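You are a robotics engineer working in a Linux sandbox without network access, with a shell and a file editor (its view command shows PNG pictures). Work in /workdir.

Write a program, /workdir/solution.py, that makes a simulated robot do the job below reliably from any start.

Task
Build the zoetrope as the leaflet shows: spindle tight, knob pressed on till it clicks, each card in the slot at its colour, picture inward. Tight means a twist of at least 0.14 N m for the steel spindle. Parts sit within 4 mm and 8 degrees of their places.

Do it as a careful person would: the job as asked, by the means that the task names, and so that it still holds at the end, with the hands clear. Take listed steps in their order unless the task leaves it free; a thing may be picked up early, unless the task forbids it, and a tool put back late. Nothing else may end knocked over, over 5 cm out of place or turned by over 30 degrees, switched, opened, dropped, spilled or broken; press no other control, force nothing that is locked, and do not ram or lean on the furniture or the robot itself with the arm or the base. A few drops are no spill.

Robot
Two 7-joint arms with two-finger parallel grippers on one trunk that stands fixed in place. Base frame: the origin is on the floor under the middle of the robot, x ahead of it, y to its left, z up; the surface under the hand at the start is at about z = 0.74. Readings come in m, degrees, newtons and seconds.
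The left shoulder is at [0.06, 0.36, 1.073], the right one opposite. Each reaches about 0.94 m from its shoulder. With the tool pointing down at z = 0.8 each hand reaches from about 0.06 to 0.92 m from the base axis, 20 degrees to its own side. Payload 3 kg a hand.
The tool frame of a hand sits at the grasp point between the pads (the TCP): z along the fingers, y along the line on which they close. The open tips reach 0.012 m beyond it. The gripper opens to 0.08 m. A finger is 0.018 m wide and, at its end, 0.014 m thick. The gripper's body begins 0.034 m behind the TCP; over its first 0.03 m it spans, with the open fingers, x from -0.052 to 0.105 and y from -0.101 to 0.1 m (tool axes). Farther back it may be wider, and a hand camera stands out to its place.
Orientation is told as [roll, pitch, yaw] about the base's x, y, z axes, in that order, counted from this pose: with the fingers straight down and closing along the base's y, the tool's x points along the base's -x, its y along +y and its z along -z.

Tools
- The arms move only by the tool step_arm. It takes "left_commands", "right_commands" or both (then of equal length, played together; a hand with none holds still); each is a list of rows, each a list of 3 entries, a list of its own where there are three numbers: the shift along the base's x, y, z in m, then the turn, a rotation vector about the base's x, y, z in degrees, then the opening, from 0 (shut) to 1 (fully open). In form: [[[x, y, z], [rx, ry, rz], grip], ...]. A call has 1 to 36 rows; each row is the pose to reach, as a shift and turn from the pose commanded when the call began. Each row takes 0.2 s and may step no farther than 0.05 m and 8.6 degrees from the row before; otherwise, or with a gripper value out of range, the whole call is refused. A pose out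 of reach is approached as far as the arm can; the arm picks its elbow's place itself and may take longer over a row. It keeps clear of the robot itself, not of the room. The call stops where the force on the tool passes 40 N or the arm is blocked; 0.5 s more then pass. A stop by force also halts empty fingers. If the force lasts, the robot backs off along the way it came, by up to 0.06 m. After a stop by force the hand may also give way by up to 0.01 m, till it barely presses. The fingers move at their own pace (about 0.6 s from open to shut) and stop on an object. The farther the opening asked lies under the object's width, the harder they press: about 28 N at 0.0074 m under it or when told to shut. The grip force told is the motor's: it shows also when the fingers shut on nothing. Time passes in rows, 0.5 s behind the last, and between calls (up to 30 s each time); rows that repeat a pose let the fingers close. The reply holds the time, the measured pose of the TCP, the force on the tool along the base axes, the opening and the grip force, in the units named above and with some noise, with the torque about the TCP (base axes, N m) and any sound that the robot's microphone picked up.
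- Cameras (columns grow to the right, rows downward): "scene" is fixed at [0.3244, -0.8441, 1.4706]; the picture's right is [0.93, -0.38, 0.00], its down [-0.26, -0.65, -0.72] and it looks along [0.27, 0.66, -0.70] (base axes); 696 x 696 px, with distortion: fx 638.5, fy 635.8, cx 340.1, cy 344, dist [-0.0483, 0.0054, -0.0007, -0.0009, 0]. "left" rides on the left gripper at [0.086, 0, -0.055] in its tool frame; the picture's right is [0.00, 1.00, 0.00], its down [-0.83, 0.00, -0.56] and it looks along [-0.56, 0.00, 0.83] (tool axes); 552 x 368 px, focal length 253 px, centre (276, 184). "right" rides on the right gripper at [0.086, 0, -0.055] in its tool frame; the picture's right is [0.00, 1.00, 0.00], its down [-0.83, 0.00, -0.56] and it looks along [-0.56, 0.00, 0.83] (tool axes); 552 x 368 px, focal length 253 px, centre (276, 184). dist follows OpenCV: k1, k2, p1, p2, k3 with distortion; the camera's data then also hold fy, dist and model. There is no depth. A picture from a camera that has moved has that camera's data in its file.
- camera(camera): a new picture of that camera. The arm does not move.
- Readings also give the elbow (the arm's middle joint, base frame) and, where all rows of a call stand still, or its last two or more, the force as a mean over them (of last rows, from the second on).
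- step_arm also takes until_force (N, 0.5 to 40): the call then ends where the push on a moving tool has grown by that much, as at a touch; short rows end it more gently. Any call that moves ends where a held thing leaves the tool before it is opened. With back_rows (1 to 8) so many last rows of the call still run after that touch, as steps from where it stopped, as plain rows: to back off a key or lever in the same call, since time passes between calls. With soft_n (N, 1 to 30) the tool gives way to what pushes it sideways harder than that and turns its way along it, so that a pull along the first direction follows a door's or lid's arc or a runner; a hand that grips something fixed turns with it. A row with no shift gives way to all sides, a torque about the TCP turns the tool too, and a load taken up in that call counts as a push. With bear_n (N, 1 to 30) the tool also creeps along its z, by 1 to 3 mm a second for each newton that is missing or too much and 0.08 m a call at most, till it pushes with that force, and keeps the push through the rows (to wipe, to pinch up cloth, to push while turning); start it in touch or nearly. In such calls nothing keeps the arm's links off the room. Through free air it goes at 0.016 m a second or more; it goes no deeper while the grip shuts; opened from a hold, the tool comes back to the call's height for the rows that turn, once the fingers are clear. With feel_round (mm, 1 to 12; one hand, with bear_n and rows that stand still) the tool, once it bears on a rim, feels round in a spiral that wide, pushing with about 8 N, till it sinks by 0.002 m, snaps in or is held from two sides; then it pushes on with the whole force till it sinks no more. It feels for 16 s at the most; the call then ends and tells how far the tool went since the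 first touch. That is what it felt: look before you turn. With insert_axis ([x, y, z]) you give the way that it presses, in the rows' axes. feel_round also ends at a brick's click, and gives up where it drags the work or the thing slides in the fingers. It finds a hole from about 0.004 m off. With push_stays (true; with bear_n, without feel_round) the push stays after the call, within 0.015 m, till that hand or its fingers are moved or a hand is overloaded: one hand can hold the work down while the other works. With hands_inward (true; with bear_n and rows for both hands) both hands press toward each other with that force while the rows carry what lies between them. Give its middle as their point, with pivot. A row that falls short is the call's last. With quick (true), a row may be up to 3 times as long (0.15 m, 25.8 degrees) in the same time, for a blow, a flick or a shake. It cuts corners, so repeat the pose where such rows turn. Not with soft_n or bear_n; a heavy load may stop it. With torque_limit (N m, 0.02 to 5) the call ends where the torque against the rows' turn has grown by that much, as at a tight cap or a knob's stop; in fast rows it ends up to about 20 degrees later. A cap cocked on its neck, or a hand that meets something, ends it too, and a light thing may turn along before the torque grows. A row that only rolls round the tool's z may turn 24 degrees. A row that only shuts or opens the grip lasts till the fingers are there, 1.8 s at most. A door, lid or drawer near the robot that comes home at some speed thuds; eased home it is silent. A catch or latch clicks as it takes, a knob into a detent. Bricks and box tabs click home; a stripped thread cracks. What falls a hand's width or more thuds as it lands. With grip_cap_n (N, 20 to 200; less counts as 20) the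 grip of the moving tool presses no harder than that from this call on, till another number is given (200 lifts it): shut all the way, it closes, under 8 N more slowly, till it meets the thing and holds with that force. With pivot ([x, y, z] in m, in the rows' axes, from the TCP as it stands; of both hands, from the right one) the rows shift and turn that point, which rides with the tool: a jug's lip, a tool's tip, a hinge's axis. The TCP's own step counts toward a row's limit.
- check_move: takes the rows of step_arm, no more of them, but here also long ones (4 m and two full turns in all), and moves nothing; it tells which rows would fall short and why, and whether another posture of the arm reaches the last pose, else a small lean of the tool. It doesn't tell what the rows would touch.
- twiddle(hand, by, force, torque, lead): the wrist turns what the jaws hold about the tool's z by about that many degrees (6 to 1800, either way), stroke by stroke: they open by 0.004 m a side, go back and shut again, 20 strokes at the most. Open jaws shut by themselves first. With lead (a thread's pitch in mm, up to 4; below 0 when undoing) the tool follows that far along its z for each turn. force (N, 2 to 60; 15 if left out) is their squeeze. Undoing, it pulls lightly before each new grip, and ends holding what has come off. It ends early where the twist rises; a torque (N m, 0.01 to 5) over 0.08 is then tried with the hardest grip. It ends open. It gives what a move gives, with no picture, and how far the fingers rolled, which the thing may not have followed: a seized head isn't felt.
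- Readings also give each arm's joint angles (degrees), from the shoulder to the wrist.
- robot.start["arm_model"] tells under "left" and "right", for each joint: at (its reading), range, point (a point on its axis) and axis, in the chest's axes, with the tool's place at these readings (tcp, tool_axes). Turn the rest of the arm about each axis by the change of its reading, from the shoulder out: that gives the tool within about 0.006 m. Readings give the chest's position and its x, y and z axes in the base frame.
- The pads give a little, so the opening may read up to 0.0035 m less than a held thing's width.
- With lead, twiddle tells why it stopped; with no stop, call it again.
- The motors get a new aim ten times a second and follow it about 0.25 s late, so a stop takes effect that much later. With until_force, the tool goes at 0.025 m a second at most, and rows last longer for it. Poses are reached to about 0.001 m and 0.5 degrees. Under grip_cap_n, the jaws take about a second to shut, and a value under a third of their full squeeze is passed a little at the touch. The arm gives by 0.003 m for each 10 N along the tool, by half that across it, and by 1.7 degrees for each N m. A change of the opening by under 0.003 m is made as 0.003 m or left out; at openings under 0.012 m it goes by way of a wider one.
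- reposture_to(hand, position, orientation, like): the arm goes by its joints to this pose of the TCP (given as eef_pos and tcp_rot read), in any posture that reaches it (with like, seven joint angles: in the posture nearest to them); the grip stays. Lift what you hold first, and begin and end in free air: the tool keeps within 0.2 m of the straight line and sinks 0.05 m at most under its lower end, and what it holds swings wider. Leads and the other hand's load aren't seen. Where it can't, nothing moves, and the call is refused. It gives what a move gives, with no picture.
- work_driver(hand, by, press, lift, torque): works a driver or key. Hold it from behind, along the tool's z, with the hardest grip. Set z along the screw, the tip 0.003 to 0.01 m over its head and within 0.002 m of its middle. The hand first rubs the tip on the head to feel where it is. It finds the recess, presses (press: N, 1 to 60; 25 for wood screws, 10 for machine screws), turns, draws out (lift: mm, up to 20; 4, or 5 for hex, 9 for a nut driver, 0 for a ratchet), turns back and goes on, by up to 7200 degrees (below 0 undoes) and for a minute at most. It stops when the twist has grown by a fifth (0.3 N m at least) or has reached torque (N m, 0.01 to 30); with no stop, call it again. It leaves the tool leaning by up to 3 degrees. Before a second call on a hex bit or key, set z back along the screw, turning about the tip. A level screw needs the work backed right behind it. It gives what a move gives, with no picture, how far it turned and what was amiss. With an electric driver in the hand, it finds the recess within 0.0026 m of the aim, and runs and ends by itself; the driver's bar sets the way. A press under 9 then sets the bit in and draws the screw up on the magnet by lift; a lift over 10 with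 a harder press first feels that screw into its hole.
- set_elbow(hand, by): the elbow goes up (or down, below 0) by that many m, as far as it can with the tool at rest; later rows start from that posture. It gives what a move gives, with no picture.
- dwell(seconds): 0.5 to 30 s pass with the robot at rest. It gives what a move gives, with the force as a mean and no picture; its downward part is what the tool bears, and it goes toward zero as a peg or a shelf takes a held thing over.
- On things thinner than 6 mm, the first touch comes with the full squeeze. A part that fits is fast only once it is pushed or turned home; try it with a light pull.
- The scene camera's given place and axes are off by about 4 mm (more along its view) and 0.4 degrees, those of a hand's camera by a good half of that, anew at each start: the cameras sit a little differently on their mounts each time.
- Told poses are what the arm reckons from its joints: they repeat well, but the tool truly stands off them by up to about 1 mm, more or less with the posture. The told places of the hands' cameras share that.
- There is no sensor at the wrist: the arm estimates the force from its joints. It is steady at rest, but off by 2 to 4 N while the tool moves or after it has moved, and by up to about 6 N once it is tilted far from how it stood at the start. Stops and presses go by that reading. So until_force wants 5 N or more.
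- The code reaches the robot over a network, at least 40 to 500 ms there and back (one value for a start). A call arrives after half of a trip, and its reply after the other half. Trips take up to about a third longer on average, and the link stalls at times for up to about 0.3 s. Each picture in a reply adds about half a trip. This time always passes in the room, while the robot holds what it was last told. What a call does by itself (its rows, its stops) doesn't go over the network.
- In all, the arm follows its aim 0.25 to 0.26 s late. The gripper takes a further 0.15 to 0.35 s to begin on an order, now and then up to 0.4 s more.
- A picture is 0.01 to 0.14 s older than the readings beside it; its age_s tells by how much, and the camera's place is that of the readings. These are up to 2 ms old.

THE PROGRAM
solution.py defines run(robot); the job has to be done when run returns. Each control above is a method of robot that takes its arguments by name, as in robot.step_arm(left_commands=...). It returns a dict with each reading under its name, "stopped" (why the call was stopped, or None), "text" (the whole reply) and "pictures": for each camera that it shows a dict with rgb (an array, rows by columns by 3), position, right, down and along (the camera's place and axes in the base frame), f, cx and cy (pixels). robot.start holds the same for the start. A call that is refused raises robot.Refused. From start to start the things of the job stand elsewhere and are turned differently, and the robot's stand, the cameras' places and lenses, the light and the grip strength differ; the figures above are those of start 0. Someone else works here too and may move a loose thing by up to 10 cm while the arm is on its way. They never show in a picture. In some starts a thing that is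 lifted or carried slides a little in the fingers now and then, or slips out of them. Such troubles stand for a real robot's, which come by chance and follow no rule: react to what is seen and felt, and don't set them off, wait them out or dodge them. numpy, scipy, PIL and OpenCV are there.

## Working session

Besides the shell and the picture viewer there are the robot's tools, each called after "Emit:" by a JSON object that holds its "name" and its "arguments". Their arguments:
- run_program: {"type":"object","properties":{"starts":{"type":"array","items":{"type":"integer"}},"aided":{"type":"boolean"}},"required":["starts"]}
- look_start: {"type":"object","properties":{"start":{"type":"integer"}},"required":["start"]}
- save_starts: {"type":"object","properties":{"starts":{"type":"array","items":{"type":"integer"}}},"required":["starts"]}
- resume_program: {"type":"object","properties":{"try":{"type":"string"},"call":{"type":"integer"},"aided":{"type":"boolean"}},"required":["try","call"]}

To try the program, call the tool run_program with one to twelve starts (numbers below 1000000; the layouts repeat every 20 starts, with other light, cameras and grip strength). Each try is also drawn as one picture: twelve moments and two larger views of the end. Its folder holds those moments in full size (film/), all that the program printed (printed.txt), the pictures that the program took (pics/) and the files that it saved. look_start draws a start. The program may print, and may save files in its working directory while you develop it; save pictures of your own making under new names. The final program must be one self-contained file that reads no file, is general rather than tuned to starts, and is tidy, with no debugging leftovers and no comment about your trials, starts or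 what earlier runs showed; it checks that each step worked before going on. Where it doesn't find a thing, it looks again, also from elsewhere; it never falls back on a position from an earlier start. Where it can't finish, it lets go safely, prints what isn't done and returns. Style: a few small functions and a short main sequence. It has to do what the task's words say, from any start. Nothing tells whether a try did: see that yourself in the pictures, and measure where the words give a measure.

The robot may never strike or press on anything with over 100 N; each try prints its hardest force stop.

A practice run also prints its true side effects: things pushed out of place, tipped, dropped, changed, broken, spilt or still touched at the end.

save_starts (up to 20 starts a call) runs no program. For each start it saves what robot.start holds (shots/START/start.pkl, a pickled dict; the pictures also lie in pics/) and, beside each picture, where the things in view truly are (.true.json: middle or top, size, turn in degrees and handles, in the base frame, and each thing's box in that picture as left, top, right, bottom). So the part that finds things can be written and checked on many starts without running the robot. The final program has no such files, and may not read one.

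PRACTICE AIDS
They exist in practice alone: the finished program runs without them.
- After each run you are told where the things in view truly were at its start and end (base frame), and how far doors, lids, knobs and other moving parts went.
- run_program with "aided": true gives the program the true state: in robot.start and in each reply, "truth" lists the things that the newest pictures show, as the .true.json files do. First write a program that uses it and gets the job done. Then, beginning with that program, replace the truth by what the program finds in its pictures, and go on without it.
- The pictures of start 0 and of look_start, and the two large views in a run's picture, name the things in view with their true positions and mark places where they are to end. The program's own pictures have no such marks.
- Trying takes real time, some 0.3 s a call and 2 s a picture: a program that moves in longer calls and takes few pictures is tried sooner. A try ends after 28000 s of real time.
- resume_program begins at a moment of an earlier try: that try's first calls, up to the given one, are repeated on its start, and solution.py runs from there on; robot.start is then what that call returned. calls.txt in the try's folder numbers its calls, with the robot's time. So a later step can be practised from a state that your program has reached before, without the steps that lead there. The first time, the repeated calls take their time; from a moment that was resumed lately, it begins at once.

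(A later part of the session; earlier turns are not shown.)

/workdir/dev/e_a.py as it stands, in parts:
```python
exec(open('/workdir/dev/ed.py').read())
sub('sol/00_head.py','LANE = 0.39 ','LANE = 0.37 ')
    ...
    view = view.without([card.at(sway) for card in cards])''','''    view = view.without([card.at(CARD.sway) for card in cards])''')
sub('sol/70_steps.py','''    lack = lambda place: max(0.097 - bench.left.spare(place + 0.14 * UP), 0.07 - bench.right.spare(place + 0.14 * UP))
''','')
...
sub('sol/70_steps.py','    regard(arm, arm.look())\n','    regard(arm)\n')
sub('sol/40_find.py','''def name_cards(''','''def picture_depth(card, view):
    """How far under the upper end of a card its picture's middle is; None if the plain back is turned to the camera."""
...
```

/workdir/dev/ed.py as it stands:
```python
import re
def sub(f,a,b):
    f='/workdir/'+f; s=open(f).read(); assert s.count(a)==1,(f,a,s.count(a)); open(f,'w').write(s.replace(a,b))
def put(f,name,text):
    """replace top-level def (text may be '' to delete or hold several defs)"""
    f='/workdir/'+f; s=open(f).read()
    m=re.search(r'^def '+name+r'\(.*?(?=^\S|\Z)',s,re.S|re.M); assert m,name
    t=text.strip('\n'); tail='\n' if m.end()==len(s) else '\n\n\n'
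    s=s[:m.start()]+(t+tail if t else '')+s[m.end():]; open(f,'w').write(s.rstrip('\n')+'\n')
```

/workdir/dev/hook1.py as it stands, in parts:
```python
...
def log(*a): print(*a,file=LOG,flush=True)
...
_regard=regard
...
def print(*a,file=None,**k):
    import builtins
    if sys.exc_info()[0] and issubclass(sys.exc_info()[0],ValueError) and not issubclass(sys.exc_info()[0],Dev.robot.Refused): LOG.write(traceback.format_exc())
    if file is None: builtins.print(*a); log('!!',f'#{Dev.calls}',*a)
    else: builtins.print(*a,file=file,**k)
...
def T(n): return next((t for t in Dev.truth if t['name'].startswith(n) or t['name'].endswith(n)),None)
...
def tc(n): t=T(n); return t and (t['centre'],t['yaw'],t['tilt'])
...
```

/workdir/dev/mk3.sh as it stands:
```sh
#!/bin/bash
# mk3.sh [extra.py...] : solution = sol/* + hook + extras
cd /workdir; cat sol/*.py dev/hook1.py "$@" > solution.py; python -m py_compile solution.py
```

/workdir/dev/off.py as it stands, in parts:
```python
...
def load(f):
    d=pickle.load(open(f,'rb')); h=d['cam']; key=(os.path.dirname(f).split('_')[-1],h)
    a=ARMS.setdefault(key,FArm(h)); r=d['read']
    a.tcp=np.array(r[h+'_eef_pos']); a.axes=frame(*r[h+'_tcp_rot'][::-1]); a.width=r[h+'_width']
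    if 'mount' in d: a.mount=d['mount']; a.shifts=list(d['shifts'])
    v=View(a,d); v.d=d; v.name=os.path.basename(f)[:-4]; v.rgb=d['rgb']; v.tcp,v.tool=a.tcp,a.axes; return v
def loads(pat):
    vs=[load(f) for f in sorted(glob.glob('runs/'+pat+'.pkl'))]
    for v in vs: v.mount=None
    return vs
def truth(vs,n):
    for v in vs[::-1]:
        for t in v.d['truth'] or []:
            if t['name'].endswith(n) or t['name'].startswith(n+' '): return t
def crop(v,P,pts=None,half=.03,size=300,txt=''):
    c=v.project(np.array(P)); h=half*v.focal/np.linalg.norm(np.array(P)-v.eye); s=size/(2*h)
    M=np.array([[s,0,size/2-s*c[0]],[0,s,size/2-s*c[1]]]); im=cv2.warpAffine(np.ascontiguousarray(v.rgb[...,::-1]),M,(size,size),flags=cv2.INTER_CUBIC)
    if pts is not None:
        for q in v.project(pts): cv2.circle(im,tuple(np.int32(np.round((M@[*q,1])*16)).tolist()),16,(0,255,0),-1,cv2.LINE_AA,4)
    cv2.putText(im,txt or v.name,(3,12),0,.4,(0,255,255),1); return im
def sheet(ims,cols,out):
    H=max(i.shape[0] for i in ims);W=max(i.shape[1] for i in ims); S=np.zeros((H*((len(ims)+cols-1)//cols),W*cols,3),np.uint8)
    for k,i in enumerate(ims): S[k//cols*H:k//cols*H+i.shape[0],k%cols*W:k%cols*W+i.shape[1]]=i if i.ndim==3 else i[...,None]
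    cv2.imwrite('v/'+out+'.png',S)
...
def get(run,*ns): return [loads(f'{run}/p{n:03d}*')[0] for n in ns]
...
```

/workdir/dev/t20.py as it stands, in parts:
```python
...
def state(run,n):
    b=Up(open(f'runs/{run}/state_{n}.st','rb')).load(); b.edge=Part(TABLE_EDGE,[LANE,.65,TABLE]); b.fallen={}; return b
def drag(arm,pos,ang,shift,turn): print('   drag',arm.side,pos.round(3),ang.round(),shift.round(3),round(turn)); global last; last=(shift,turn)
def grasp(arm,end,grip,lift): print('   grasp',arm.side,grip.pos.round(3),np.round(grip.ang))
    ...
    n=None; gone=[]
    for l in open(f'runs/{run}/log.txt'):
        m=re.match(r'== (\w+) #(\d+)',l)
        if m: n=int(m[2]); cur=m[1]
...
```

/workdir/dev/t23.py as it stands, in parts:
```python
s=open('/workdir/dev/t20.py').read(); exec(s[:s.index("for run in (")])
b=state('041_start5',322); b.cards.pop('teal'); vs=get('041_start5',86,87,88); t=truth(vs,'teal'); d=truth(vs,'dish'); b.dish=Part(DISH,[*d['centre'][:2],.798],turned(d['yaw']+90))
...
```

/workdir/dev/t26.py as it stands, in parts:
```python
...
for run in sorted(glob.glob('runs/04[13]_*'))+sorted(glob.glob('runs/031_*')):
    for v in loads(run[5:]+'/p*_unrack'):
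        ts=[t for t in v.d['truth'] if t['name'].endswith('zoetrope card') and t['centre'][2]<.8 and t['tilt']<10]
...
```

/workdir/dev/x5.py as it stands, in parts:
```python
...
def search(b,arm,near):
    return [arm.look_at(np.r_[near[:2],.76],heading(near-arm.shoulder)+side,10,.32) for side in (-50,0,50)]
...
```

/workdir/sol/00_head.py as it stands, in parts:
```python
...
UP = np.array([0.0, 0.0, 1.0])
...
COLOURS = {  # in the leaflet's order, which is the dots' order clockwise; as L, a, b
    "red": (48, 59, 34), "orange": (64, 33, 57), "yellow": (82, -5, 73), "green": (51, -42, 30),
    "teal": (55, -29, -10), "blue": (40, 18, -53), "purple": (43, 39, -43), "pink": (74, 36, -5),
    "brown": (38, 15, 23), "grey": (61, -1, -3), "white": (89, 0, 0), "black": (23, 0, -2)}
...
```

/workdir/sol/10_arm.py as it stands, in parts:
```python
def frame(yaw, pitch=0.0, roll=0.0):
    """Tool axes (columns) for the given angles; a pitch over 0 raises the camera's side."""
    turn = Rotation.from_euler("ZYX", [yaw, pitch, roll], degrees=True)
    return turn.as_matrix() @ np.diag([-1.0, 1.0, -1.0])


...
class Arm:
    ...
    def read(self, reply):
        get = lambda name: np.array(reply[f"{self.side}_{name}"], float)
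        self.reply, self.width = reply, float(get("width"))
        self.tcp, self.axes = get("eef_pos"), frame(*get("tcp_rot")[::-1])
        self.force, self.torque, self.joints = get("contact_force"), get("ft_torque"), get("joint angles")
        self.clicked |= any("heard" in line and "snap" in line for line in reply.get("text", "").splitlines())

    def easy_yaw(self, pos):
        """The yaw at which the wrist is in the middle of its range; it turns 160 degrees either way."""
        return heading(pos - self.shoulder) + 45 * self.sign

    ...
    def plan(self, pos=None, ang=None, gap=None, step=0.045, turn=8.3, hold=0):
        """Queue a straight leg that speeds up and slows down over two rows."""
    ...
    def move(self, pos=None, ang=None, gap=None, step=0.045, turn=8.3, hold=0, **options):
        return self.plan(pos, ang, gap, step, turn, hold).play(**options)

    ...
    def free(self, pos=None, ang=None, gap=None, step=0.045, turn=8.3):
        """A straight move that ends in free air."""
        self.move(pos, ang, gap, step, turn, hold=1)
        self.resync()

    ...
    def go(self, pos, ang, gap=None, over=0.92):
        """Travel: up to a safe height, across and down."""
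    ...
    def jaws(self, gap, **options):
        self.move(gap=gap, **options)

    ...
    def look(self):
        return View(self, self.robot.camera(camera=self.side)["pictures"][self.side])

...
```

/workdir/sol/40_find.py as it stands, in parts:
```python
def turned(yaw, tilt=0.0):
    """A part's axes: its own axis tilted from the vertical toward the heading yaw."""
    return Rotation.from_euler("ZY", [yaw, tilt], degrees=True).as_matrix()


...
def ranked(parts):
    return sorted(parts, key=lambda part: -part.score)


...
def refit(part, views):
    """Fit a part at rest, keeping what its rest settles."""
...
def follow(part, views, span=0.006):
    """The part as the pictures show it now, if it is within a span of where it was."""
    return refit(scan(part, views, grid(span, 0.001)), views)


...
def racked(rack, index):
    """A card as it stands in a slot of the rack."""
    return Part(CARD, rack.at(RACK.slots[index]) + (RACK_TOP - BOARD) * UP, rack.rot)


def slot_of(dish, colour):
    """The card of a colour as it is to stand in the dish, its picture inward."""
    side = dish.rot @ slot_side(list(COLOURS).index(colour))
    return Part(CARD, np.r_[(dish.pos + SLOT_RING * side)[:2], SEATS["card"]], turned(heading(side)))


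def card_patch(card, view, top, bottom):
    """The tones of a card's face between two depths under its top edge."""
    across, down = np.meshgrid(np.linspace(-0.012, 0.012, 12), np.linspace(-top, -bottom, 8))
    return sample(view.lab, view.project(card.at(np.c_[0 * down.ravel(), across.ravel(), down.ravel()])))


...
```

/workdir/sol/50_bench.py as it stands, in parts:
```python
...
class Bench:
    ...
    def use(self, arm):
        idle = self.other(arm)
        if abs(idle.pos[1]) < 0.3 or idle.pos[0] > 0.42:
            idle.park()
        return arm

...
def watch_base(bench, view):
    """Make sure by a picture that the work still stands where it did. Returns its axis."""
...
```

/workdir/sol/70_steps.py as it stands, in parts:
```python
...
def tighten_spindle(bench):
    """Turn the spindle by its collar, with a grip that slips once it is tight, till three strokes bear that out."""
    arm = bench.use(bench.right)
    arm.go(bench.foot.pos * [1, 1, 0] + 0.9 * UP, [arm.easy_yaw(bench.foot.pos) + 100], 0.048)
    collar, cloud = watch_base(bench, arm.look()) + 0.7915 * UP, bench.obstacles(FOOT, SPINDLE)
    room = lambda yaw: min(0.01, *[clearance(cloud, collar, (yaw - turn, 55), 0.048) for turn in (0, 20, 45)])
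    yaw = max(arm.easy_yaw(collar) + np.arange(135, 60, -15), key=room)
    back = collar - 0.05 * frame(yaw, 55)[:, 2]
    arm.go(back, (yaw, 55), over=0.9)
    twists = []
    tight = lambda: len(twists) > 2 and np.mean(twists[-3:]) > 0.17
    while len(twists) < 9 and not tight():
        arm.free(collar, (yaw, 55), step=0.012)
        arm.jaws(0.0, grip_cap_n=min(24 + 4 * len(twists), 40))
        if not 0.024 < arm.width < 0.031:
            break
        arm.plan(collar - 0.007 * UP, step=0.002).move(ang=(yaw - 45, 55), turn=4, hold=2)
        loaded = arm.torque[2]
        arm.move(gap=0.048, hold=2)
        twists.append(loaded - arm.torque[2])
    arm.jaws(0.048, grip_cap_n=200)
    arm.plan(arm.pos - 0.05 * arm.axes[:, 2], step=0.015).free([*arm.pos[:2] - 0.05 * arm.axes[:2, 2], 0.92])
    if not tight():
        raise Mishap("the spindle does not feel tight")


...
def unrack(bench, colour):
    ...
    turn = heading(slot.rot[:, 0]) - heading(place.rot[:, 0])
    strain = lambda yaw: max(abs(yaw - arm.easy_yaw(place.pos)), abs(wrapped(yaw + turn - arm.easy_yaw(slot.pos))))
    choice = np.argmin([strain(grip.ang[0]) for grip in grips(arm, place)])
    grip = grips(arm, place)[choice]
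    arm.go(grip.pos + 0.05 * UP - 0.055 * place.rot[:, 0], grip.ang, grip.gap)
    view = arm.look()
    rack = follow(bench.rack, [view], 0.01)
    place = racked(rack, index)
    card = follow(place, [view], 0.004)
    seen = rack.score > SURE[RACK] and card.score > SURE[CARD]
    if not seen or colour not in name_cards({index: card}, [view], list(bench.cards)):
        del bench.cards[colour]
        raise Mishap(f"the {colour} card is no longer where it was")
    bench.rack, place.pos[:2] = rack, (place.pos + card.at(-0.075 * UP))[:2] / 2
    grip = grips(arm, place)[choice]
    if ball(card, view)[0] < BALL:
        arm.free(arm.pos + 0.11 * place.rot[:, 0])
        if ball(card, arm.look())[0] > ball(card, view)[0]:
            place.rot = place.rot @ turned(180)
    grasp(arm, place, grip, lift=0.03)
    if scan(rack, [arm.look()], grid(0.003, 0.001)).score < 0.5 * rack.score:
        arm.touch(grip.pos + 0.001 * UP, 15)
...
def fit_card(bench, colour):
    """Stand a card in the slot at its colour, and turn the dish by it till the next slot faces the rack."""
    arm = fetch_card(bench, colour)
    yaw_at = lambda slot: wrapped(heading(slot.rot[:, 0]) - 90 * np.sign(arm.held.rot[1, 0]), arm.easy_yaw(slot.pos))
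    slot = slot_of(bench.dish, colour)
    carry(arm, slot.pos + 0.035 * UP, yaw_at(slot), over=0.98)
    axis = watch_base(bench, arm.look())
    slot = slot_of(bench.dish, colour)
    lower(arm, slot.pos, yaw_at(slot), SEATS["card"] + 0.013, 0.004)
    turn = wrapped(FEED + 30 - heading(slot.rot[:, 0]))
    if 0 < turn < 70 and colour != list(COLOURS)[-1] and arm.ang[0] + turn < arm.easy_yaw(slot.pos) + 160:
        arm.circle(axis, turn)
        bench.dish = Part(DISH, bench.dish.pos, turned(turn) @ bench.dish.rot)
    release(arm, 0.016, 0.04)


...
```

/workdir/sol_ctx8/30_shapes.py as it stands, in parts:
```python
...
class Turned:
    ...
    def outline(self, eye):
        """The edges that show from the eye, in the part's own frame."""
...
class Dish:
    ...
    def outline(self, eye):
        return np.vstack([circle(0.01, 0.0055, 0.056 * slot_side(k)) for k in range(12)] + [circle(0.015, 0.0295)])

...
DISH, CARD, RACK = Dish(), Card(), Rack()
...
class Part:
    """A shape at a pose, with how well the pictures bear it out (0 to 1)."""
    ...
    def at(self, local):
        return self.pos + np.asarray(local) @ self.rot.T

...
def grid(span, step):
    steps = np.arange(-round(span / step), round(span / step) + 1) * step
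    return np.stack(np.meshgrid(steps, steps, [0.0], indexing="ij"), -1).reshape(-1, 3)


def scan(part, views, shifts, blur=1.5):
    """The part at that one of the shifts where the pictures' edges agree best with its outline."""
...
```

Emit:
{"name": "resume_program", "arguments": {"try": "044_start107", "call": 171, "aided": true}}

```text
start 107: the program ran to its end; ended at 399 s after 19 calls; force stops 0; side effects: none; picture: runs/046_start107/film.png
truly, at the start (base frame, m): zoetrope foot middle [0.619, -0.112, 0.757], turned -87.0 degrees; brass bearing ring middle [0.52, -0.357, 0.763], turned -127.0 degrees; red zoetrope card middle [0.511, 0.317, 0.788], turned -93.0 degrees; orange zoetrope card middle [0.569, 0.17, 0.788], turned -93.0 degrees; yellow zoetrope card middle [0.705, 0.235, 0.788], turned -93.0 degrees; green zoetrope card middle [0.576, 0.314, 0.788], turned -93.0 degrees; teal zoetrope card middle [0.635, 0.167, 0.788], turned -93.0 degrees; blue zoetrope card middle [0.507, 0.245, 0.788], turned -93.0 degrees; purple zoetrope card middle [0.642, 0.31, 0.788], turned -93.0 degrees; pink zoetrope card middle [0.701, 0.163, 0.788], turned -93.0 degrees; brown zoetrope card middle [0.573, 0.242, 0.788], turned -93.0 degrees; grey zoetrope card middle [0.708, 0.307, 0.788], turned -93.0 degrees; white zoetrope card middle [0.503, 0.173, 0.788], turned -93.0 degrees; black zoetrope card middle [0.639, 0.238, 0.788], turned -93.0 degrees; slotted zoetrope dish middle [0.721, -0.319, 0.773], turned -89.0 degrees; steel spindle middle [0.51, -0.252, 0.751], turned -28.0 degrees
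truly, at the end (base frame, m): zoetrope foot middle [0.583, -0.07, 0.757], turned -88.0 degrees; brass bearing ring middle [0.52, -0.357, 0.763], turned -127.0 degrees; red zoetrope card middle [0.511, 0.317, 0.788], turned -93.0 degrees; orange zoetrope card middle [0.569, 0.17, 0.788], turned -93.0 degrees; yellow zoetrope card middle [0.705, 0.235, 0.788], turned -93.0 degrees; green zoetrope card middle [0.576, 0.314, 0.788], turned -93.0 degrees; teal zoetrope card middle [0.635, 0.167, 0.788], turned -93.0 degrees; blue zoetrope card middle [0.507, 0.245, 0.788], turned -93.0 degrees; purple zoetrope card middle [0.642, 0.31, 0.788], turned -93.0 degrees; pink zoetrope card middle [0.701, 0.163, 0.788], turned -93.0 degrees; brown zoetrope card middle [0.573, 0.242, 0.788], turned -93.0 degrees; grey zoetrope card middle [0.708, 0.307, 0.788], turned -93.0 degrees; white zoetrope card middle [0.503, 0.173, 0.788], turned -93.0 degrees; black zoetrope card middle [0.639, 0.238, 0.788], turned -93.0 degrees; slotted zoetrope dish middle [0.721, -0.319, 0.773], turned -89.0 degrees; steel spindle middle [0.583, -0.07, 0.802], turned 28.0 degrees
```

```bash
cd /workdir; cut -c1-190 runs/046_start107/log.txt | tail -22; python - <<'EOF'
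import pickle,glob
for f in sorted(glob.glob('/workdir/runs/044_start107/p04[0-5]*.pkl')):
    d=pickle.load(open(f,'rb')); print(f[-30:],d['call'],[(t['name'][-7:],t['yaw'],t['centre'][2]) for t in d['truth'] if t['name'][-4:] in('foot','ndle')],d['read']['right_ft_torque'],d['read']['right_joint angles'])
EOF
```

```text
      . 172 free l [0.5828, -0.0711, 0.9884] [-0.1, 0.1, 120.7] w 0.0256 F [0.5, -1.2, -1.9] T -0.13 [-87.0, 47.0]
      swing 173 l [0.38 0.38 0.99] [ -4 -35   0 165   0  50  -4] park
      . 173 park r [0.38, -0.3799, 0.9897] [0.1, 0.0, 0.0] w 0.0444 F [-0.2, 0.4, -1.1] T -0.05 [-87.0, 47.0]
      . 174 free r [0.5833, -0.0706, 0.9] [0.1, 0.1, 173.8] w 0.0476 F [-0.4, -0.2, 0.7] T -0.05 [-87.0, 47.0]
   #175 p0 watch_base foot [ 0.5837 -0.07    0.74  ] s0.63 err[-0.3  0.   0. ] tilt0
      . 176 free r [0.5472, -0.0899, 0.8197] [0.0, 55.2, -151.1] w 0.0476 F [0.2, 0.6, -0.9] T 0.04 [-87.0, 47.0]
      . 177 free r [0.5835, -0.0698, 0.7915] [0.0, 55.2, -151.1] w 0.0476 F [-1.5, -0.5, -2.1] T 0.05 [-87.0, 47.0]
      . 178 jaws r [0.5835, -0.0698, 0.7916] [0.0, 55.2, -151.2] w 0.0272 F [-1.5, -0.4, -2.3] T 0.05 [-87.0, 47.0]
      . 179 tighten_spindle r [0.5859, -0.0708, 0.7883] [0.0, 55.5, 164.2] w 0.0272 F [2.1, -3.3, 7.8] T 0.19 [-88.0, 28.0]
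      . 180 tighten_spindle r [0.5859, -0.0708, 0.7883] [0.0, 55.5, 164.2] w 0.0482 F [-0.1, 0.2, -2.4] T 0.03 [-88.0, 28.0]
      . 181 free r [0.584, -0.07, 0.7916] [0.2, 55.0, -150.7] w 0.0482 F [-0.2, 0.5, -1.0] T 0.01 [-88.0, 28.0]
      . 182 jaws r [0.5839, -0.0698, 0.7917] [0.2, 54.9, -150.8] w 0.027 F [-0.3, 0.8, -1.0] T -0.01 [-88.0, 28.0]
      . 183 tighten_spindle r [0.5859, -0.0709, 0.7883] [0.0, 55.2, 164.3] w 0.0272 F [2.4, -4.4, 6.5] T 0.34 [-88.0, 28.0]
      . 184 tighten_spindle r [0.5859, -0.071, 0.7883] [0.0, 55.2, 164.3] w 0.0482 F [0.0, -1.5, -2.6] T 0.16 [-88.0, 28.0]
      . 185 free r [0.5836, -0.0705, 0.7914] [-0.3, 54.8, -151.4] w 0.0482 F [0.1, -0.3, -2.5] T 0.13 [-88.0, 28.0]
      . 186 jaws r [0.5833, -0.0702, 0.7915] [-0.3, 54.8, -151.1] w 0.027 F [0.5, -0.5, -2.3] T 0.31 [-88.0, 28.0]
      . 187 tighten_spindle r [0.5855, -0.0707, 0.7883] [-0.2, 55.3, 164.4] w 0.0272 F [1.1, -3.2, 9.4] T 0.33 [-88.0, 28.0]
      . 188 tighten_spindle r [0.5855, -0.0707, 0.7883] [-0.2, 55.3, 164.5] w 0.0482 F [-0.2, -0.4, -0.7] T 0.11 [-88.0, 28.0]
      . 189 jaws r [0.5855, -0.0707, 0.7883] [-0.2, 55.3, 164.5] w 0.0482 F [-0.1, -0.4, -0.6] T 0.11 [-88.0, 28.0]
      . 190 free r [0.544, -0.0599, 0.9206] [-0.1, 55.1, 164.0] w 0.0482 F [-0.9, -0.4, -3.1] T -0.04 [-88.0, 28.0]
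   #190 p0 tighten_spindle [([0.583, -0.07, 0.802], 28.0, 0), ([0.583, -0.07, 0.757], -88.0, 0)]
end 398.5 190 55.934120416641235
07/p040_left_screw_spindle.pkl 165 [('pe foot', -87.0, 0.757), ('spindle', 95.0, 0.803)] [-0.26, 0.04, -0.1] [-3.6, -35.3, 0.0, 165.0, 0.2, 50.3, -3.8]
p041_right_tighten_spindle.pkl 175 [('pe foot', -87.0, 0.757), ('spindle', 26.0, 0.802)] [0.03, -0.09, -0.1] [21.9, 21.4, 7.3, 116.9, -4.1, 41.7, -142.1]
p042_right_tighten_spindle.pkl 218 [('pe foot', -88.0, 0.757), ('spindle', 5.0, 0.802)] [-0.19, -0.04, 0.02] [17.8, 21.9, 11.5, 116.3, -6.2, 42.7, -140.5]
p043_right_tighten_spindle.pkl 261 [('pe foot', -89.0, 0.757), ('spindle', 5.0, 0.802)] [-0.21, 0.05, 0.03] [18.1, 21.7, 11.3, 116.6, -6.6, 42.2, -140.0]
tart107/p044_right_inspect.pkl 297 [('pe foot', -89.0, 0.757), ('spindle', 4.0, 0.802)] [-0.15, 0.05, 0.1] [23.4, 3.4, -21.2, 155.3, -19.5, 14.3, 55.4]
tart107/p045_right_inspect.pkl 299 [('pe foot', -89.0, 0.757), ('spindle', 4.0, 0.802)] [-0.08, -0.07, -0.07] [6.0, 3.1, -6.9, 155.0, 25.4, 15.2, -60.1]
```

```bash
cd /workdir; python - <<'EOF'
import glob,re,pickle
for r in sorted(glob.glob('runs/04[134]_*')+glob.glob('runs/031_*')):
    s=open(r+'/log.txt').read(); a=re.search(r'== tightening #(\d+)',s); b=re.search(r'== ring #(\d+)',s)
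    g=[pickle.load(open(f,'rb'))['read'] for f in sorted(glob.glob(r+'/p*_regard.pkl'))[:1]]
    if a and b: print(r[5:].replace('_start',':'),(int(b[1])-int(a[1])-6)//4,[max(x['left_grasp_force'],x['right_grasp_force']) for x in g],end=' | ')
EOF
```

```text
031:1 3 [] | 031:10 3 [] | 031:17 3 [] | 031:18 3 [] | 031:19 3 [] | 031:4 3 [] | 031:7 3 [] | 031:9 3 [] | 041:0 4 [28.3] | 041:11 3 [26.1] | 041:12 3 [27.7] | 041:13 3 [27.1] | 041:14 3 [27.6] | 041:5 3 [29.0] | 041:6 3 [24.0] | 041:8 3 [45.3] | 043:2 8 [27.5] | 043:21 3 [40.0] | 043:23 3 [21.5] | 043:24 3 [41.9] | 043:28 3 [44.9] | 043:32 3 [36.8] | 043:37 3 [36.2] | 043:5 3 [28.6] | 044:101 3 [33.3] | 044:103 3 [31.1] | 044:104 3 [23.2] | 044:106 3 [30.1] | 044:107 28 [27.8] | 044:109 3 [25.2] | 044:110 3 [35.5] | 044:113 3 [40.8] | 044:116 3 [23.2] | 044:117 3 [45.1] | 044:118 3 [37.1] | 044:119 3 [25.7] | 
```

```bash
cd /workdir; cat > dev/x9.py <<'EOF'

STOP_AFTER='tightening'; RESUME=('044_start107',171)
def tighten_spindle(bench):
    arm = bench.use(bench.right)
    arm.go(bench.foot.pos * [1, 1, 0] + 0.9 * UP, [arm.easy_yaw(bench.foot.pos) + 100], 0.048)
    collar = watch_base(bench, arm.look()) + 0.7915 * UP
    for off,hold,turn,cap in ((135,2,4,40),(135,2,4,40),(135,0,4,40),(135,0,8,40),(105,2,4,40),(135,2,4,20),(135,2,4,200)):
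        yaw=arm.easy_yaw(collar)+off
        arm.free(collar - 0.05 * frame(yaw, 55)[:, 2], (yaw, 55), step=.02) if arm.pos[2]<.85 else arm.go(collar - 0.05 * frame(yaw, 55)[:, 2], (yaw, 55), over=0.9)
        tw=[];t0=[];gf=0
        for k in range(7):
            arm.free(collar, (yaw, 55), step=0.012)
            arm.jaws(0.0, grip_cap_n=cap); before=arm.torque[2]
            arm.plan(collar - 0.007 * UP, step=0.002).move(ang=(yaw - 45, 55), turn=turn, hold=hold)
            loaded = arm.torque[2]; j=arm.joints; gf=arm.reply['right_grasp_force']; fz=arm.force[2]
            arm.move(gap=0.048, hold=2); tw.append(loaded - arm.torque[2]); t0.append(loaded-before)
        log(off,hold,turn,cap,gf,round(fz),np.round(tw,2),np.mean(tw).round(3),np.round(t0,2),j.round(),[T(n)['yaw'] for n in('foot','spindle')])
        arm.free(arm.pos - 0.05 * arm.axes[:, 2], step=0.015)
EOF
dev/mk3.sh dev/x9.py
```

```text
(no output)
```

Emit:
{"name": "resume_program", "arguments": {"try": "044_start107", "call": 171, "aided": true}}

```text
start 107: the program ran to its end; ended at 956 s after 214 calls; force stops 0; side effects: none; picture: runs/047_start107/film.png
truly, at the start (base frame, m): zoetrope foot middle [0.619, -0.112, 0.757], turned -87.0 degrees; brass bearing ring middle [0.52, -0.357, 0.763], turned -127.0 degrees; red zoetrope card middle [0.511, 0.317, 0.788], turned -93.0 degrees; orange zoetrope card middle [0.569, 0.17, 0.788], turned -93.0 degrees; yellow zoetrope card middle [0.705, 0.235, 0.788], turned -93.0 degrees; green zoetrope card middle [0.576, 0.314, 0.788], turned -93.0 degrees; teal zoetrope card middle [0.635, 0.167, 0.788], turned -93.0 degrees; blue zoetrope card middle [0.507, 0.245, 0.788], turned -93.0 degrees; purple zoetrope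 card middle [0.642, 0.31, 0.788], turned -93.0 degrees; pink zoetrope card middle [0.701, 0.163, 0.788], turned -93.0 degrees; brown zoetrope card middle [0.573, 0.242, 0.788], turned -93.0 degrees; grey zoetrope card middle [0.708, 0.307, 0.788], turned -93.0 degrees; white zoetrope card middle [0.503, 0.173, 0.788], turned -93.0 degrees; black zoetrope card middle [0.639, 0.238, 0.788], turned -93.0 degrees; slotted zoetrope dish middle [0.721, -0.319, 0.773], turned -89.0 degrees; steel spindle middle [0.51, -0.252, 0.751], turned -28.0 degrees
truly, at the end (base frame, m): zoetrope foot middle [0.582, -0.071, 0.757], turned -98.0 degrees; red zoetrope card middle [0.511, 0.317, 0.788], turned -93.0 degrees; orange zoetrope card middle [0.569, 0.17, 0.788], turned -93.0 degrees; yellow zoetrope card middle [0.705, 0.235, 0.788], turned -93.0 degrees; green zoetrope card middle [0.576, 0.314, 0.788], turned -93.0 degrees; teal zoetrope card middle [0.635, 0.167, 0.788], turned -93.0 degrees; blue zoetrope card middle [0.507, 0.245, 0.788], turned -93.0 degrees; purple zoetrope card middle [0.642, 0.31, 0.788], turned -93.0 degrees; pink zoetrope card middle [0.701, 0.163, 0.788], turned -93.0 degrees; brown zoetrope card middle [0.573, 0.242, 0.788], turned -93.0 degrees; grey zoetrope card middle [0.708, 0.307, 0.788], turned -93.0 degrees; white zoetrope card middle [0.503, 0.173, 0.788], turned -93.0 degrees; black zoetrope card middle [0.639, 0.238, 0.788], turned -93.0 degrees; slotted zoetrope dish middle [0.721, -0.319, 0.773], turned -89.0 degrees; steel spindle middle [0.582, -0.071, 0.802], turned 17.0 degrees; spindle knob middle [0.553, -0.531, 0.767], turned 169.0 degrees
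```

```bash
cd /workdir; tail -12 runs/047_start107/log.txt | cut -c1-230
```

```text
== tightening #171 t0 real0
      swing 173 l [0.38 0.38 0.99] [ -4 -35   0 165   0  50  -4] park
   #175 p0 watch_base foot [ 0.5837 -0.0699  0.74  ] s0.61 err[-0.3  0.1  0. ] tilt0
135 2 4 40 27.6 10 [0.22 0.2  0.22 0.18 0.21 0.24 0.22] 0.213 [0.18 0.23 0.28 0.08 0.28 0.31 0.16] [ -30.   77.   68.  126. -143.   90.  -58.] [-88.0, 27.0]
135 2 4 40 27.8 9 [0.2  0.2  0.24 0.21 0.16 0.2  0.23] 0.206 [0.47 0.26 0.22 0.19 0.28 0.28 0.32] [ -30.   75.   67.  126. -142.   89.  -57.] [-89.0, 27.0]
135 0 4 40 28.0 8 [0.23 0.25 0.19 0.19 0.22 0.23 0.26] 0.224 [ 0.25  0.24  0.34  0.    0.18  0.23 -0.05] [ -30.   76.   67.  126. -142.   90.  -57.] [-89.0, 27.0]
135 0 8 40 28.2 9 [0.14 0.18 0.14 0.15 0.19 0.11 0.27] 0.169 [-0.02  0.41  0.17  0.27  0.07  0.26  0.31] [ -30.   75.   67.  127. -142.   89.  -57.] [-96.0, 20.0]
105 2 4 40 28.3 10 [0.32 0.34 0.29 0.35 0.3  0.35 0.31] 0.323 [0.23 0.32 0.23 0.35 0.04 0.47 0.19] [ -18.   81.   71.  112. -125.  112.  -42.] [-97.0, 19.0]
135 2 4 20 16.2 8 [0.16 0.17 0.21 0.19 0.2  0.23 0.22] 0.197 [0.23 0.2  0.19 0.13 0.38 0.33 0.3 ] [ -30.   76.   67.  126. -142.   90.  -57.] [-98.0, 18.0]
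135 2 4 200 28.3 9 [0.31 0.36 0.3  0.34 0.33 0.33 0.35] 0.331 [0.26 0.68 0.43 0.42 0.38 0.41 0.37] [ -30.   76.   67.  127. -143.   90.  -58.] [-98.0, 17.0]
end 955.5 385 595.8360900878906
```

```bash
cd /workdir; sed -i 's/for off,hold,turn,cap in .*/for off,hold,turn,cap in ((135,2,4,200),(135,2,4,40),(105,2,4,40),(105,2,4,24),(135,2,4,40),(120,2,4,28),(90,2,4,28),(135,2,4,200)):/; s/range(7)/range(4)/; s/fz=arm.force\[2\]/fz=arm.force[2]; ff=arm.force; tq=arm.torque; tp=arm.tcp-collar/; s/np.round(t0,2),j.round()/ff,tq,(tp*1000).round(1)/' dev/x9.py; dev/mk3.sh dev/x9.py
```

```text
(no output)
```

Emit:
{"name": "resume_program", "arguments": {"try": "044_start107", "call": 171, "aided": true}}

```text
start 107: the program ran to its end; ended at 772 s after 148 calls; force stops 0; side effects: none; picture: runs/048_start107/film.png
truly, at the start (base frame, m): zoetrope foot middle [0.619, -0.112, 0.757], turned -87.0 degrees; brass bearing ring middle [0.52, -0.357, 0.763], turned -127.0 degrees; red zoetrope card middle [0.511, 0.317, 0.788], turned -93.0 degrees; orange zoetrope card middle [0.569, 0.17, 0.788], turned -93.0 degrees; yellow zoetrope card middle [0.705, 0.235, 0.788], turned -93.0 degrees; green zoetrope card middle [0.576, 0.314, 0.788], turned -93.0 degrees; teal zoetrope card middle [0.635, 0.167, 0.788], turned -93.0 degrees; blue zoetrope card middle [0.507, 0.245, 0.788], turned -93.0 degrees; purple zoetrope card middle [0.642, 0.31, 0.788], turned -93.0 degrees; pink zoetrope card middle [0.701, 0.163, 0.788], turned -93.0 degrees; brown zoetrope card middle [0.573, 0.242, 0.788], turned -93.0 degrees; grey zoetrope card middle [0.708, 0.307, 0.788], turned -93.0 degrees; white zoetrope card middle [0.503, 0.173, 0.788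], turned -93.0 degrees; black zoetrope card middle [0.639, 0.238, 0.788], turned -93.0 degrees; slotted zoetrope dish middle [0.721, -0.319, 0.773], turned -89.0 degrees; steel spindle middle [0.51, -0.252, 0.751], turned -28.0 degrees
truly, at the end (base frame, m): zoetrope foot middle [0.583, -0.07, 0.757], turned -91.0 degrees; red zoetrope card middle [0.511, 0.317, 0.788], turned -93.0 degrees; orange zoetrope card middle [0.569, 0.17, 0.788], turned -93.0 degrees; yellow zoetrope card middle [0.705, 0.235, 0.788], turned -93.0 degrees; green zoetrope card middle [0.576, 0.314, 0.788], turned -93.0 degrees; teal zoetrope card middle [0.635, 0.167, 0.788], turned -93.0 degrees; blue zoetrope card middle [0.507, 0.245, 0.788], turned -93.0 degrees; purple zoetrope card middle [0.642, 0.31, 0.788], turned -93.0 degrees; pink zoetrope card middle [0.701, 0.163, 0.788], turned -93.0 degrees; brown zoetrope card middle [0.573, 0.242, 0.788], turned -93.0 degrees; grey zoetrope card middle [0.708, 0.307, 0.788], turned -93.0 degrees; white zoetrope card middle [0.503, 0.173, 0.788], turned -93.0 degrees; black zoetrope card middle [0.639, 0.238, 0.788], turned -93.0 degrees; slotted zoetrope dish middle [0.721, -0.319, 0.773], turned -89.0 degrees; steel spindle middle [0.583, -0.07, 0.802], turned 24.0 degrees; spindle knob middle [0.553, -0.531, 0.767], turned 169.0 degrees
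```

```bash
cd /workdir; tail -9 runs/048_start107/log.txt | cut -c1-230
```

```text
135 2 4 200 28.1 6 [0.19 0.25 0.2  0.23] 0.218 [ 2.7 -2.8  6.2] [ 0.02 -0.28  0.2 ] [ 1.5 -0.5 -3.3] [-88.0, 28.0]
135 2 4 40 28.2 8 [0.23 0.22 0.21 0.2 ] 0.215 [ 2.5 -3.1  7.7] [-0.11 -0.05  0.33] [ 2.1 -0.6 -3.4] [-88.0, 28.0]
105 2 4 40 27.5 10 [0.14 0.14 0.13 0.16] 0.142 [ 0.1 -5.1  9.8] [-0.22  0.13  0.19] [ 1.7 -1.8 -3.4] [-88.0, 27.0]
105 2 4 24 22.1 9 [0.14 0.12 0.13 0.15] 0.135 [-0.2 -5.9  8.6] [-0.13  0.2   0.22] [ 2.  -2.3 -3.4] [-89.0, 27.0]
135 2 4 40 28.3 8 [0.22 0.21 0.16 0.24] 0.208 [ 0.8 -2.8  8.4] [-0.01 -0.12  0.29] [ 1.4 -0.7 -3.3] [-89.0, 26.0]
120 2 4 28 28.2 8 [0.15 0.13 0.14 0.17] 0.148 [ 0.3 -6.2  8.4] [-0.42  0.02  0.3 ] [ 1.9 -1.5 -3.4] [-90.0, 25.0]
90 2 4 28 28.2 6 [0.34 0.37 0.36 0.26] 0.332 [-4.9 -5.1  6. ] [-0.24  0.18  0.39] [ 0.3 -1.4 -3.3] [-91.0, 24.0]
135 2 4 200 28.3 8 [0.15 0.14 0.17 0.19] 0.162 [ 2.3 -4.8  7.9] [-0.16  0.01  0.36] [ 1.7 -0.7 -3.2] [-91.0, 24.0]
end 771.5 319 518.7889738082886
```

```bash
cd /workdir; cat > /tmp/e.py <<'EOF'
exec(open('/workdir/dev/ed.py').read())
sub('sol/70_steps.py',"for turn in (0, 20, 45)])","for turn in range(0, 76, 25)])")
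sub('sol/70_steps.py',"""        arm.free(collar, (yaw, 55), step=0.012)
""","""        start = yaw - 15 * (len(twists) // 3)  # how well the pads bite depends on how they meet the collar
        arm.free(collar, (start, 55), step=0.012)
""")
sub('sol/70_steps.py',"move(ang=(yaw - 45, 55), turn=4, hold=2)","move(ang=(start - 45, 55), turn=4, hold=2)")
EOF
python /tmp/e.py; grep -h "shut_on card.*0.83 *\]" runs/04[34]_*/log.txt | python -c "
import sys,re,numpy as np
e=np.array([[float(x) for x in re.search(r'err\[(.*?)\]',l)[1].split()] for l in sys.stdin]); print(len(e),e.mean(0),e.std(0)); print(np.sort(e[:,1])[:14],np.sort(e[:,1])[-8:])"
cat > /tmp/v.py <<'EOF'
exec(open('/workdir/dev/off.py').read())
ims=[]
for run,n,c in (('044_start104',114,'black'),('044_start116',85,'blue')):
    v=get(run,n)[0]; t=truth([v],c); tc=Part(CARD,np.array(t['centre'])+.042*UP,turned(t['yaw']+90)); print(t)
    f=follow(tc,[v],.004); print(f.pos-tc.pos,f.score,f.axis)
    for dy in (-.002,-.003): g=follow(Part(CARD,tc.at([0,dy,0]),tc.rot),[v],.004); print(g.pos-tc.pos,g.score)
    ims+=[crop(v,tc.at([0,0,-.02]),tc.outline(v)[0][::2],.04,400),crop(v,tc.at([0,0,-.02]),f.outline(v)[0][::2],.04,400)]
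sheet(ims,4,'a')
EOF
python /tmp/v.py
```

```text
242 [-0.31157025 -0.88264463  0.        ] [0.51996346 0.70671837 0.        ]
[-3.6 -3.1 -3.  -2.7 -2.7 -2.6 -2.6 -2.4 -2.4 -2.3 -2.1 -2.1 -2.1 -2.1] [0.3 0.3 0.3 0.3 0.4 0.4 0.5 0.6]
{'name': 'black zoetrope card', 'centre': [0.644, 0.298, 0.788], 'size': [0.036, 0.002, 0.084], 'yaw': -83.0, 'tilt': 2, 'foot_top_z': [0.746, 0.83]}
[-0.001  -0.0008  0.    ] 0.6389465424329634 [-0.0219 -0.0027  0.9998]
[-0.001  -0.0008  0.    ] 0.6390871939583077
[-0.001  -0.0008  0.    ] 0.6389628254579546
{'name': 'blue zoetrope card', 'centre': [0.544, 0.333, 0.788], 'size': [0.036, 0.002, 0.084], 'yaw': -84.0, 'tilt': 2, 'foot_top_z': [0.746, 0.83]}
[-0.0008 -0.0009  0.    ] 0.6806006629379915 [-0.0248 -0.0027  0.9997]
[-0.0008 -0.0009  0.    ] 0.6804495113658853
[-0.0008 -0.0009  0.    ] 0.6805060837277838
```

View /workdir/v/a.png

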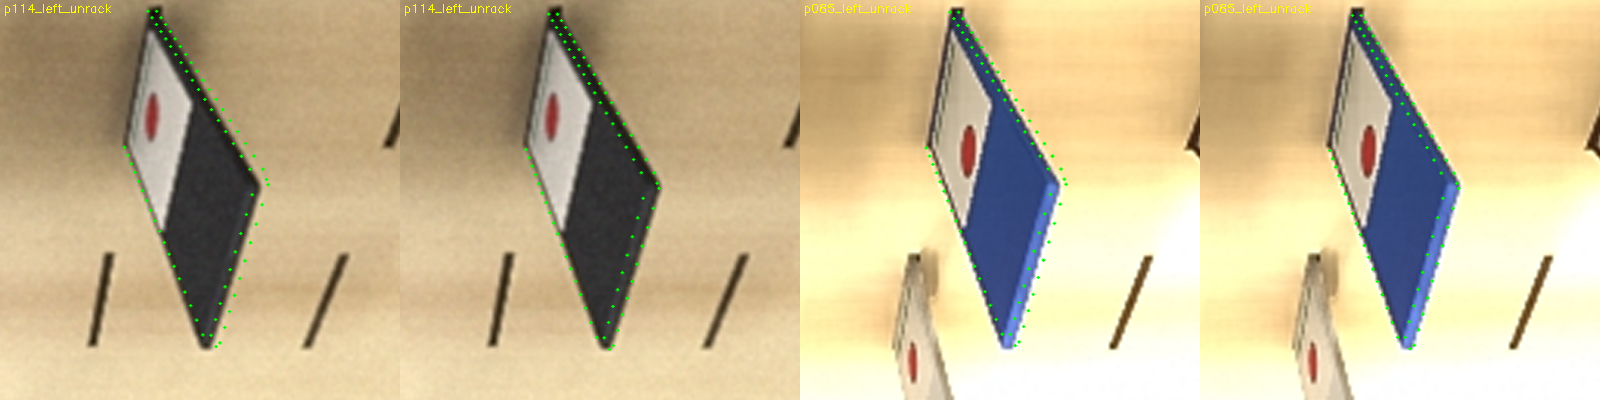

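```bash
cd /workdir; cat > dev/t27.py <<'EOF'
s=open('/workdir/dev/t20.py').read(); exec(s[:s.index("def drag")])
E=[]
def leaning(slot,leans): return [Part(CARD, slot.at([0.084*np.sin(np.radians(l)),0,0]), slot.rot@turned(0,l)) for l in leans]
for run in sorted(glob.glob('runs/04[34]_*')):
    run=run[5:]; log=open(f'runs/{run}/log.txt').read(); vs=loads(run+'/p*_unrack'); done=set()
    for c,n in re.findall(r'== (\w+) #(\d+)',log):
        if c not in COLOURS or c in done: continue
        done.add(c); b=state(run,int(n)); v=[v for v in vs if v.d['call']>int(n)]
        if not v or c not in b.cards: continue
        v=v[0]; t=truth([v],c)
        if not t or t['centre'][2]>.79: continue
        rack=follow(b.rack,[v],.01); place=racked(rack,b.cards[c]); card=follow(place,[v],.004)
        c2=ranked(follow(k,[v],.004) for k in leaning(place,(-2,0,2)))[0]
        c3=refit(ranked(scan(k,[v],grid(.004,.001),1.0) for k in leaning(place,(-2,-1,0,1,2)))[0],[v])
        w=turned(t['yaw']+90)[:,1]; e=lambda p:1000*(p-t['centre'])@w
        E.append([e(place.pos),e(card.at(-.075*UP)),e(c2.at(-.075*UP)),e(c3.at(-.075*UP)),e(place.pos+card.at(-.075*UP)-t['centre'])/2,e(racked(b.rack,b.cards[c]).pos),card.score,c2.score,c3.score,rack.score])
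E=np.array(E); np.save('/tmp/E.npy',E); print(len(E)); print(E.mean(0).round(2)); print(E.std(0).round(2)); print(E.min(0).round(2)); print(E.max(0).round(2)); print(E[np.argsort(E[:,4])[:8]].round(2))
EOF
time python dev/t27.py
```

```text
Traceback (most recent call last):
  File "/workdir/dev/t27.py", line 8, in <module>
    done.add(c); b=state(run,int(n)); v=[v for v in vs if v.d['call']>int(n)]
                   ~~~~~^^^^^^^^^^^^
  File "<string>", line 7, in state
  File "<string>", line 5, in persistent_load
KeyError: 'edge'

real	0m9.546s
user	0m9.056s
sys	0m0.585s
```

```bash
cd /workdir; sed -i "s/^SHP=.*/SHP={s.name:s for s in (FOOT,SPINDLE,RING,KNOB,DISH,CARD,RACK)}; SHP.update(edge=TABLE_EDGE,fallen=FALLEN)/" dev/t20.py; time python dev/t27.py
```

```text
240
[-1.1  -0.77 -0.66 -0.29 -0.93 -0.91  0.65  0.66  0.65  0.55]
[0.89 0.79 0.55 1.13 0.69 0.99 0.03 0.03 0.03 0.07]
[-4.15 -4.13 -2.   -4.88 -3.26 -3.48  0.48  0.55  0.48  0.42]
[0.64 0.86 0.82 2.28 0.53 3.13 0.72 0.72 0.72 0.69]
[[-2.38 -4.13 -0.72  0.99 -3.26 -1.05  0.56  0.68  0.67  0.59]
 [-1.99 -3.79 -0.6  -0.89 -2.89 -0.99  0.54  0.64  0.64  0.64]
 [-1.89 -3.45 -0.13 -0.26 -2.67 -1.03  0.63  0.69  0.69  0.55]
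 [-3.32 -1.91 -1.91 -1.92 -2.61 -2.1   0.68  0.68  0.68  0.55]
 [-1.79 -3.39 -0.23  1.42 -2.59 -0.54  0.59  0.69  0.65  0.54]
 [-4.15 -0.89 -1.8  -1.8  -2.52 -2.43  0.65  0.67  0.67  0.42]
 [-0.88 -4.09 -0.99 -1.09 -2.49 -2.2   0.59  0.66  0.66  0.61]
 [-3.65 -1.12 -1.12 -1.14 -2.39 -1.81  0.64  0.64  0.64  0.54]]
real	0m43.687s
user	0m43.287s
sys	0m0.824s
```

```bash
cd /workdir; cat > /tmp/e.py <<'EOF'
exec(open('/workdir/dev/ed.py').read())
sub('sol/40_find.py','''def card_patch(''','''def leaning(card, leans):
    """An upright card at each of some leans in its slot."""
    return [Part(CARD, card.at([0.084 * np.sin(np.radians(lean)), 0, 0]), card.rot @ turned(0, lean)) for lean in leans]


def card_patch(''')
sub('sol/70_steps.py',"""    card = follow(place, [view], 0.004)
""","""    card = ranked(follow(card, [view], 0.004) for card in leaning(place, (-2, 0, 2)))[0]
""")
sub('sol/70_steps.py',"rack, (place.pos + card.at(-0.075 * UP))[:2] / 2","rack, card.at(-0.075 * UP)[:2]")
sub('sol/70_steps.py',"""        slot = slot_of(bench.dish, colour)
        leans = [Part(CARD, slot.at([0.084 * np.sin(np.radians(lean)), 0, 0]), slot.rot @ turned(0, lean))
                 for lean in range(-7, 8)]
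""","""        leans = leaning(slot_of(bench.dish, colour), range(-7, 8))
""")
EOF
python /tmp/e.py; sed -i 's/w=turned(t\[.yaw.\]+90)\[:,1\]/w=turned(t["yaw"]+90)[:,0]/' dev/t27.py; python dev/t27.py | head -5; awk '/^== teal/{f=1} f' runs/044_start113/log.txt | grep "!!\|look_for\|drag\|shove\|==\|show" | cut -c1-170 | head -50
```

```text
240
[0.75 1.03 1.09 1.08 0.89 0.69 0.65 0.66 0.65 0.55]
[0.93 0.76 0.79 0.77 0.72 0.98 0.03 0.03 0.03 0.07]
[-2.7  -1.8  -1.8  -1.8  -2.25 -2.78  0.48  0.55  0.48  0.42]
[3.12 3.91 3.77 4.01 2.85 2.96 0.72 0.72 0.72 0.69]
== teal #318 t606.9 real922
!! #326 teal: the left arm stopped in row 8 (left hand): the held thing left the tool; the commanded pose is now the measured one
!! #332 teal: the teal card is not in its slot
   #355 p86 look_for_card [0.6  0.12] 0.15 [0.6565 0.2047 0.762 ] s0.72 h-5 az0.01 nz-1.00 err[-0.5 -0.3  3. ] tilt90
   #361 p89 look_for_card [0.66 0.2 ] 0.03 [0.6569 0.2052 0.7611] s0.65 h175 az0.00 nz-1.00 err[-0.1  0.2  2.1] tilt90
!! #361 teal: the fallen card is not to be got at
== blue #361 t692.1 real1030
== purple #378 t722.8 real1085
== pink #395 t753.1 real1142
== brown #413 t784.8 real1199
== grey #430 t815.5 real1245
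!! #438 grey: the left arm stopped in row 6 (left hand): the held thing left the tool; the commanded pose is now the measured one
!! #444 grey: the grey card is not in its slot
== white #469 t887.4 real1350
== black #486 t918.2 real1401
== teal #502 t945.6 real1431
   #524 p135 look_for_card [0.66 0.21] 0.06 [0.6566 0.2051 0.7611] s0.74 h175 az0.01 nz-1.00 err[-0.4  0.1  2.1] tilt90
   #529 p135 drag left [0.6566 0.2051 0.7731] [-60.   0.   0.] [-0.22  0.    0.  ] 0
   #543 p140 look_for_card [0.44 0.21] 0.06 [0.4672 0.2038 0.7619] s0.72 h-3 az-0.00 nz-1.00 err[-0.8 -0.2  2.9] tilt90
   #547 p140 drag left [0.4672 0.2038 0.7739] [-66.   0.   0.] [-0.0966 -0.0259  0.    ] 0
   #561 p145 look_for_card [0.37 0.18] 0.06 [0.4368 0.1951 0.7562] s0.62 h-3 az0.29 nz-0.96 err[-0.2 -0.9  3.2] tilt73
   #567 p148 look_for_card [0.44 0.2 ] 0.03 [0.4371 0.1952 0.756 ] s0.71 h-3 az0.29 nz-0.96 err[ 0.1 -0.8  3. ] tilt73
   #571 p148 drag left [0.4104 0.1966 0.7598] [-70.   0.   0.] [-0.0676 -0.0181  0.    ] 0
   #585 p153 look_for_card [0.37 0.18] 0.06 [0.4284 0.1926 0.7546] s0.64 h-4 az0.25 nz-0.97 err[-0.6 -0.4  2.6] tilt75
   #591 p156 look_for_card [0.43 0.19] 0.03 [0.4285 0.1925 0.7544] s0.69 h-4 az0.25 nz-0.97 err[-0.5 -0.5  2.4] tilt75
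   #600 p158 drag left [0.4015 0.1942 0.7593] [-71.   0.   0.] [-0.0288  0.2181 -0.    ] -86
   #606 p161 look_for_card [0.4  0.41] 0.06 [0.4009 0.4104 0.754 ] s0.00 h-38 az1.00 nz-0.00 err[-13.1 154.4  13. ] tilt90
   #612 p164 look_for_card [0.4  0.41] 0.15 [0.4141 0.2554 0.7453] s0.62 h165 az0.00 nz-1.00 err[ 0.1 -0.6  4.3] tilt90
   #618 p167 look_for_card [0.41 0.26] 0.03 [0.4143 0.2548 0.7443] s0.76 h-15 az0.00 nz-1.00 err[ 0.3 -1.2  3.3] tilt90
   #623 p167 drag left [0.4143 0.2548 0.7563] [-62.   0.   0.] [-0.0254  0.2185 -0.    ] -75
   #629 p170 look_for_card [0.39 0.47] 0.06 [0.3844 0.4541 0.7445] s0.76 h-72 az-0.01 nz-1.00 err[ 0.4 -0.9  3.5] tilt90
   #633 p170 drag left [0.3844 0.4541 0.7565] [-29.   0.   0.] [-0.0143  0.1812 -0.    ] -18
   #641 p173 look_for_card [0.37 0.64] 0.06 [0.3712 0.6109 0.7444] s0.77 h-87 az0.01 nz-1.00 err[ 0.2 -0.1  3.4] tilt90
   #645 p173 drag left [0.3712 0.6109 0.7564] [-6.  0.  0.] [-0.0011  0.0243 -0.    ] -3
   #651 p176 look_for_card [0.37 0.64] 0.06 [0.3706 0.633  0.7438] s0.77 h91 az-0.02 nz-1.00 err[-0.4 -1.   2.8] tilt90
   #661 p178 show_card card [0.5001 0.1202 0.9221] s0.00 err[-0.   0.2  0.1] tilt180[-0.0004  0.      0.0773]
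   #683 p180 show_card card [ 0.5003 -0.1205  1.0074] s0.00 err[0.5 0.5 0.4] tilt0[ 0.      0.     -0.0075]
!! #698 The zoetrope is built.
```

```bash
cd /workdir; ls v | head -40; python - <<'EOF'
import cv2
im=cv2.imread('/workdir/start0/pics/000_scene.png'); print(im.shape); cv2.imwrite('/workdir/v/a.png',cv2.resize(im[60:460,330:696],None,fx=2.5,fy=2.5,interpolation=cv2.INTER_CUBIC))
EOF
```

```text
a.png
b.png
s1.png
s2.png
sc0.png
sc1.png
sc2.png
sc3.png
sc4.png
top.png
(696, 696, 3)
```

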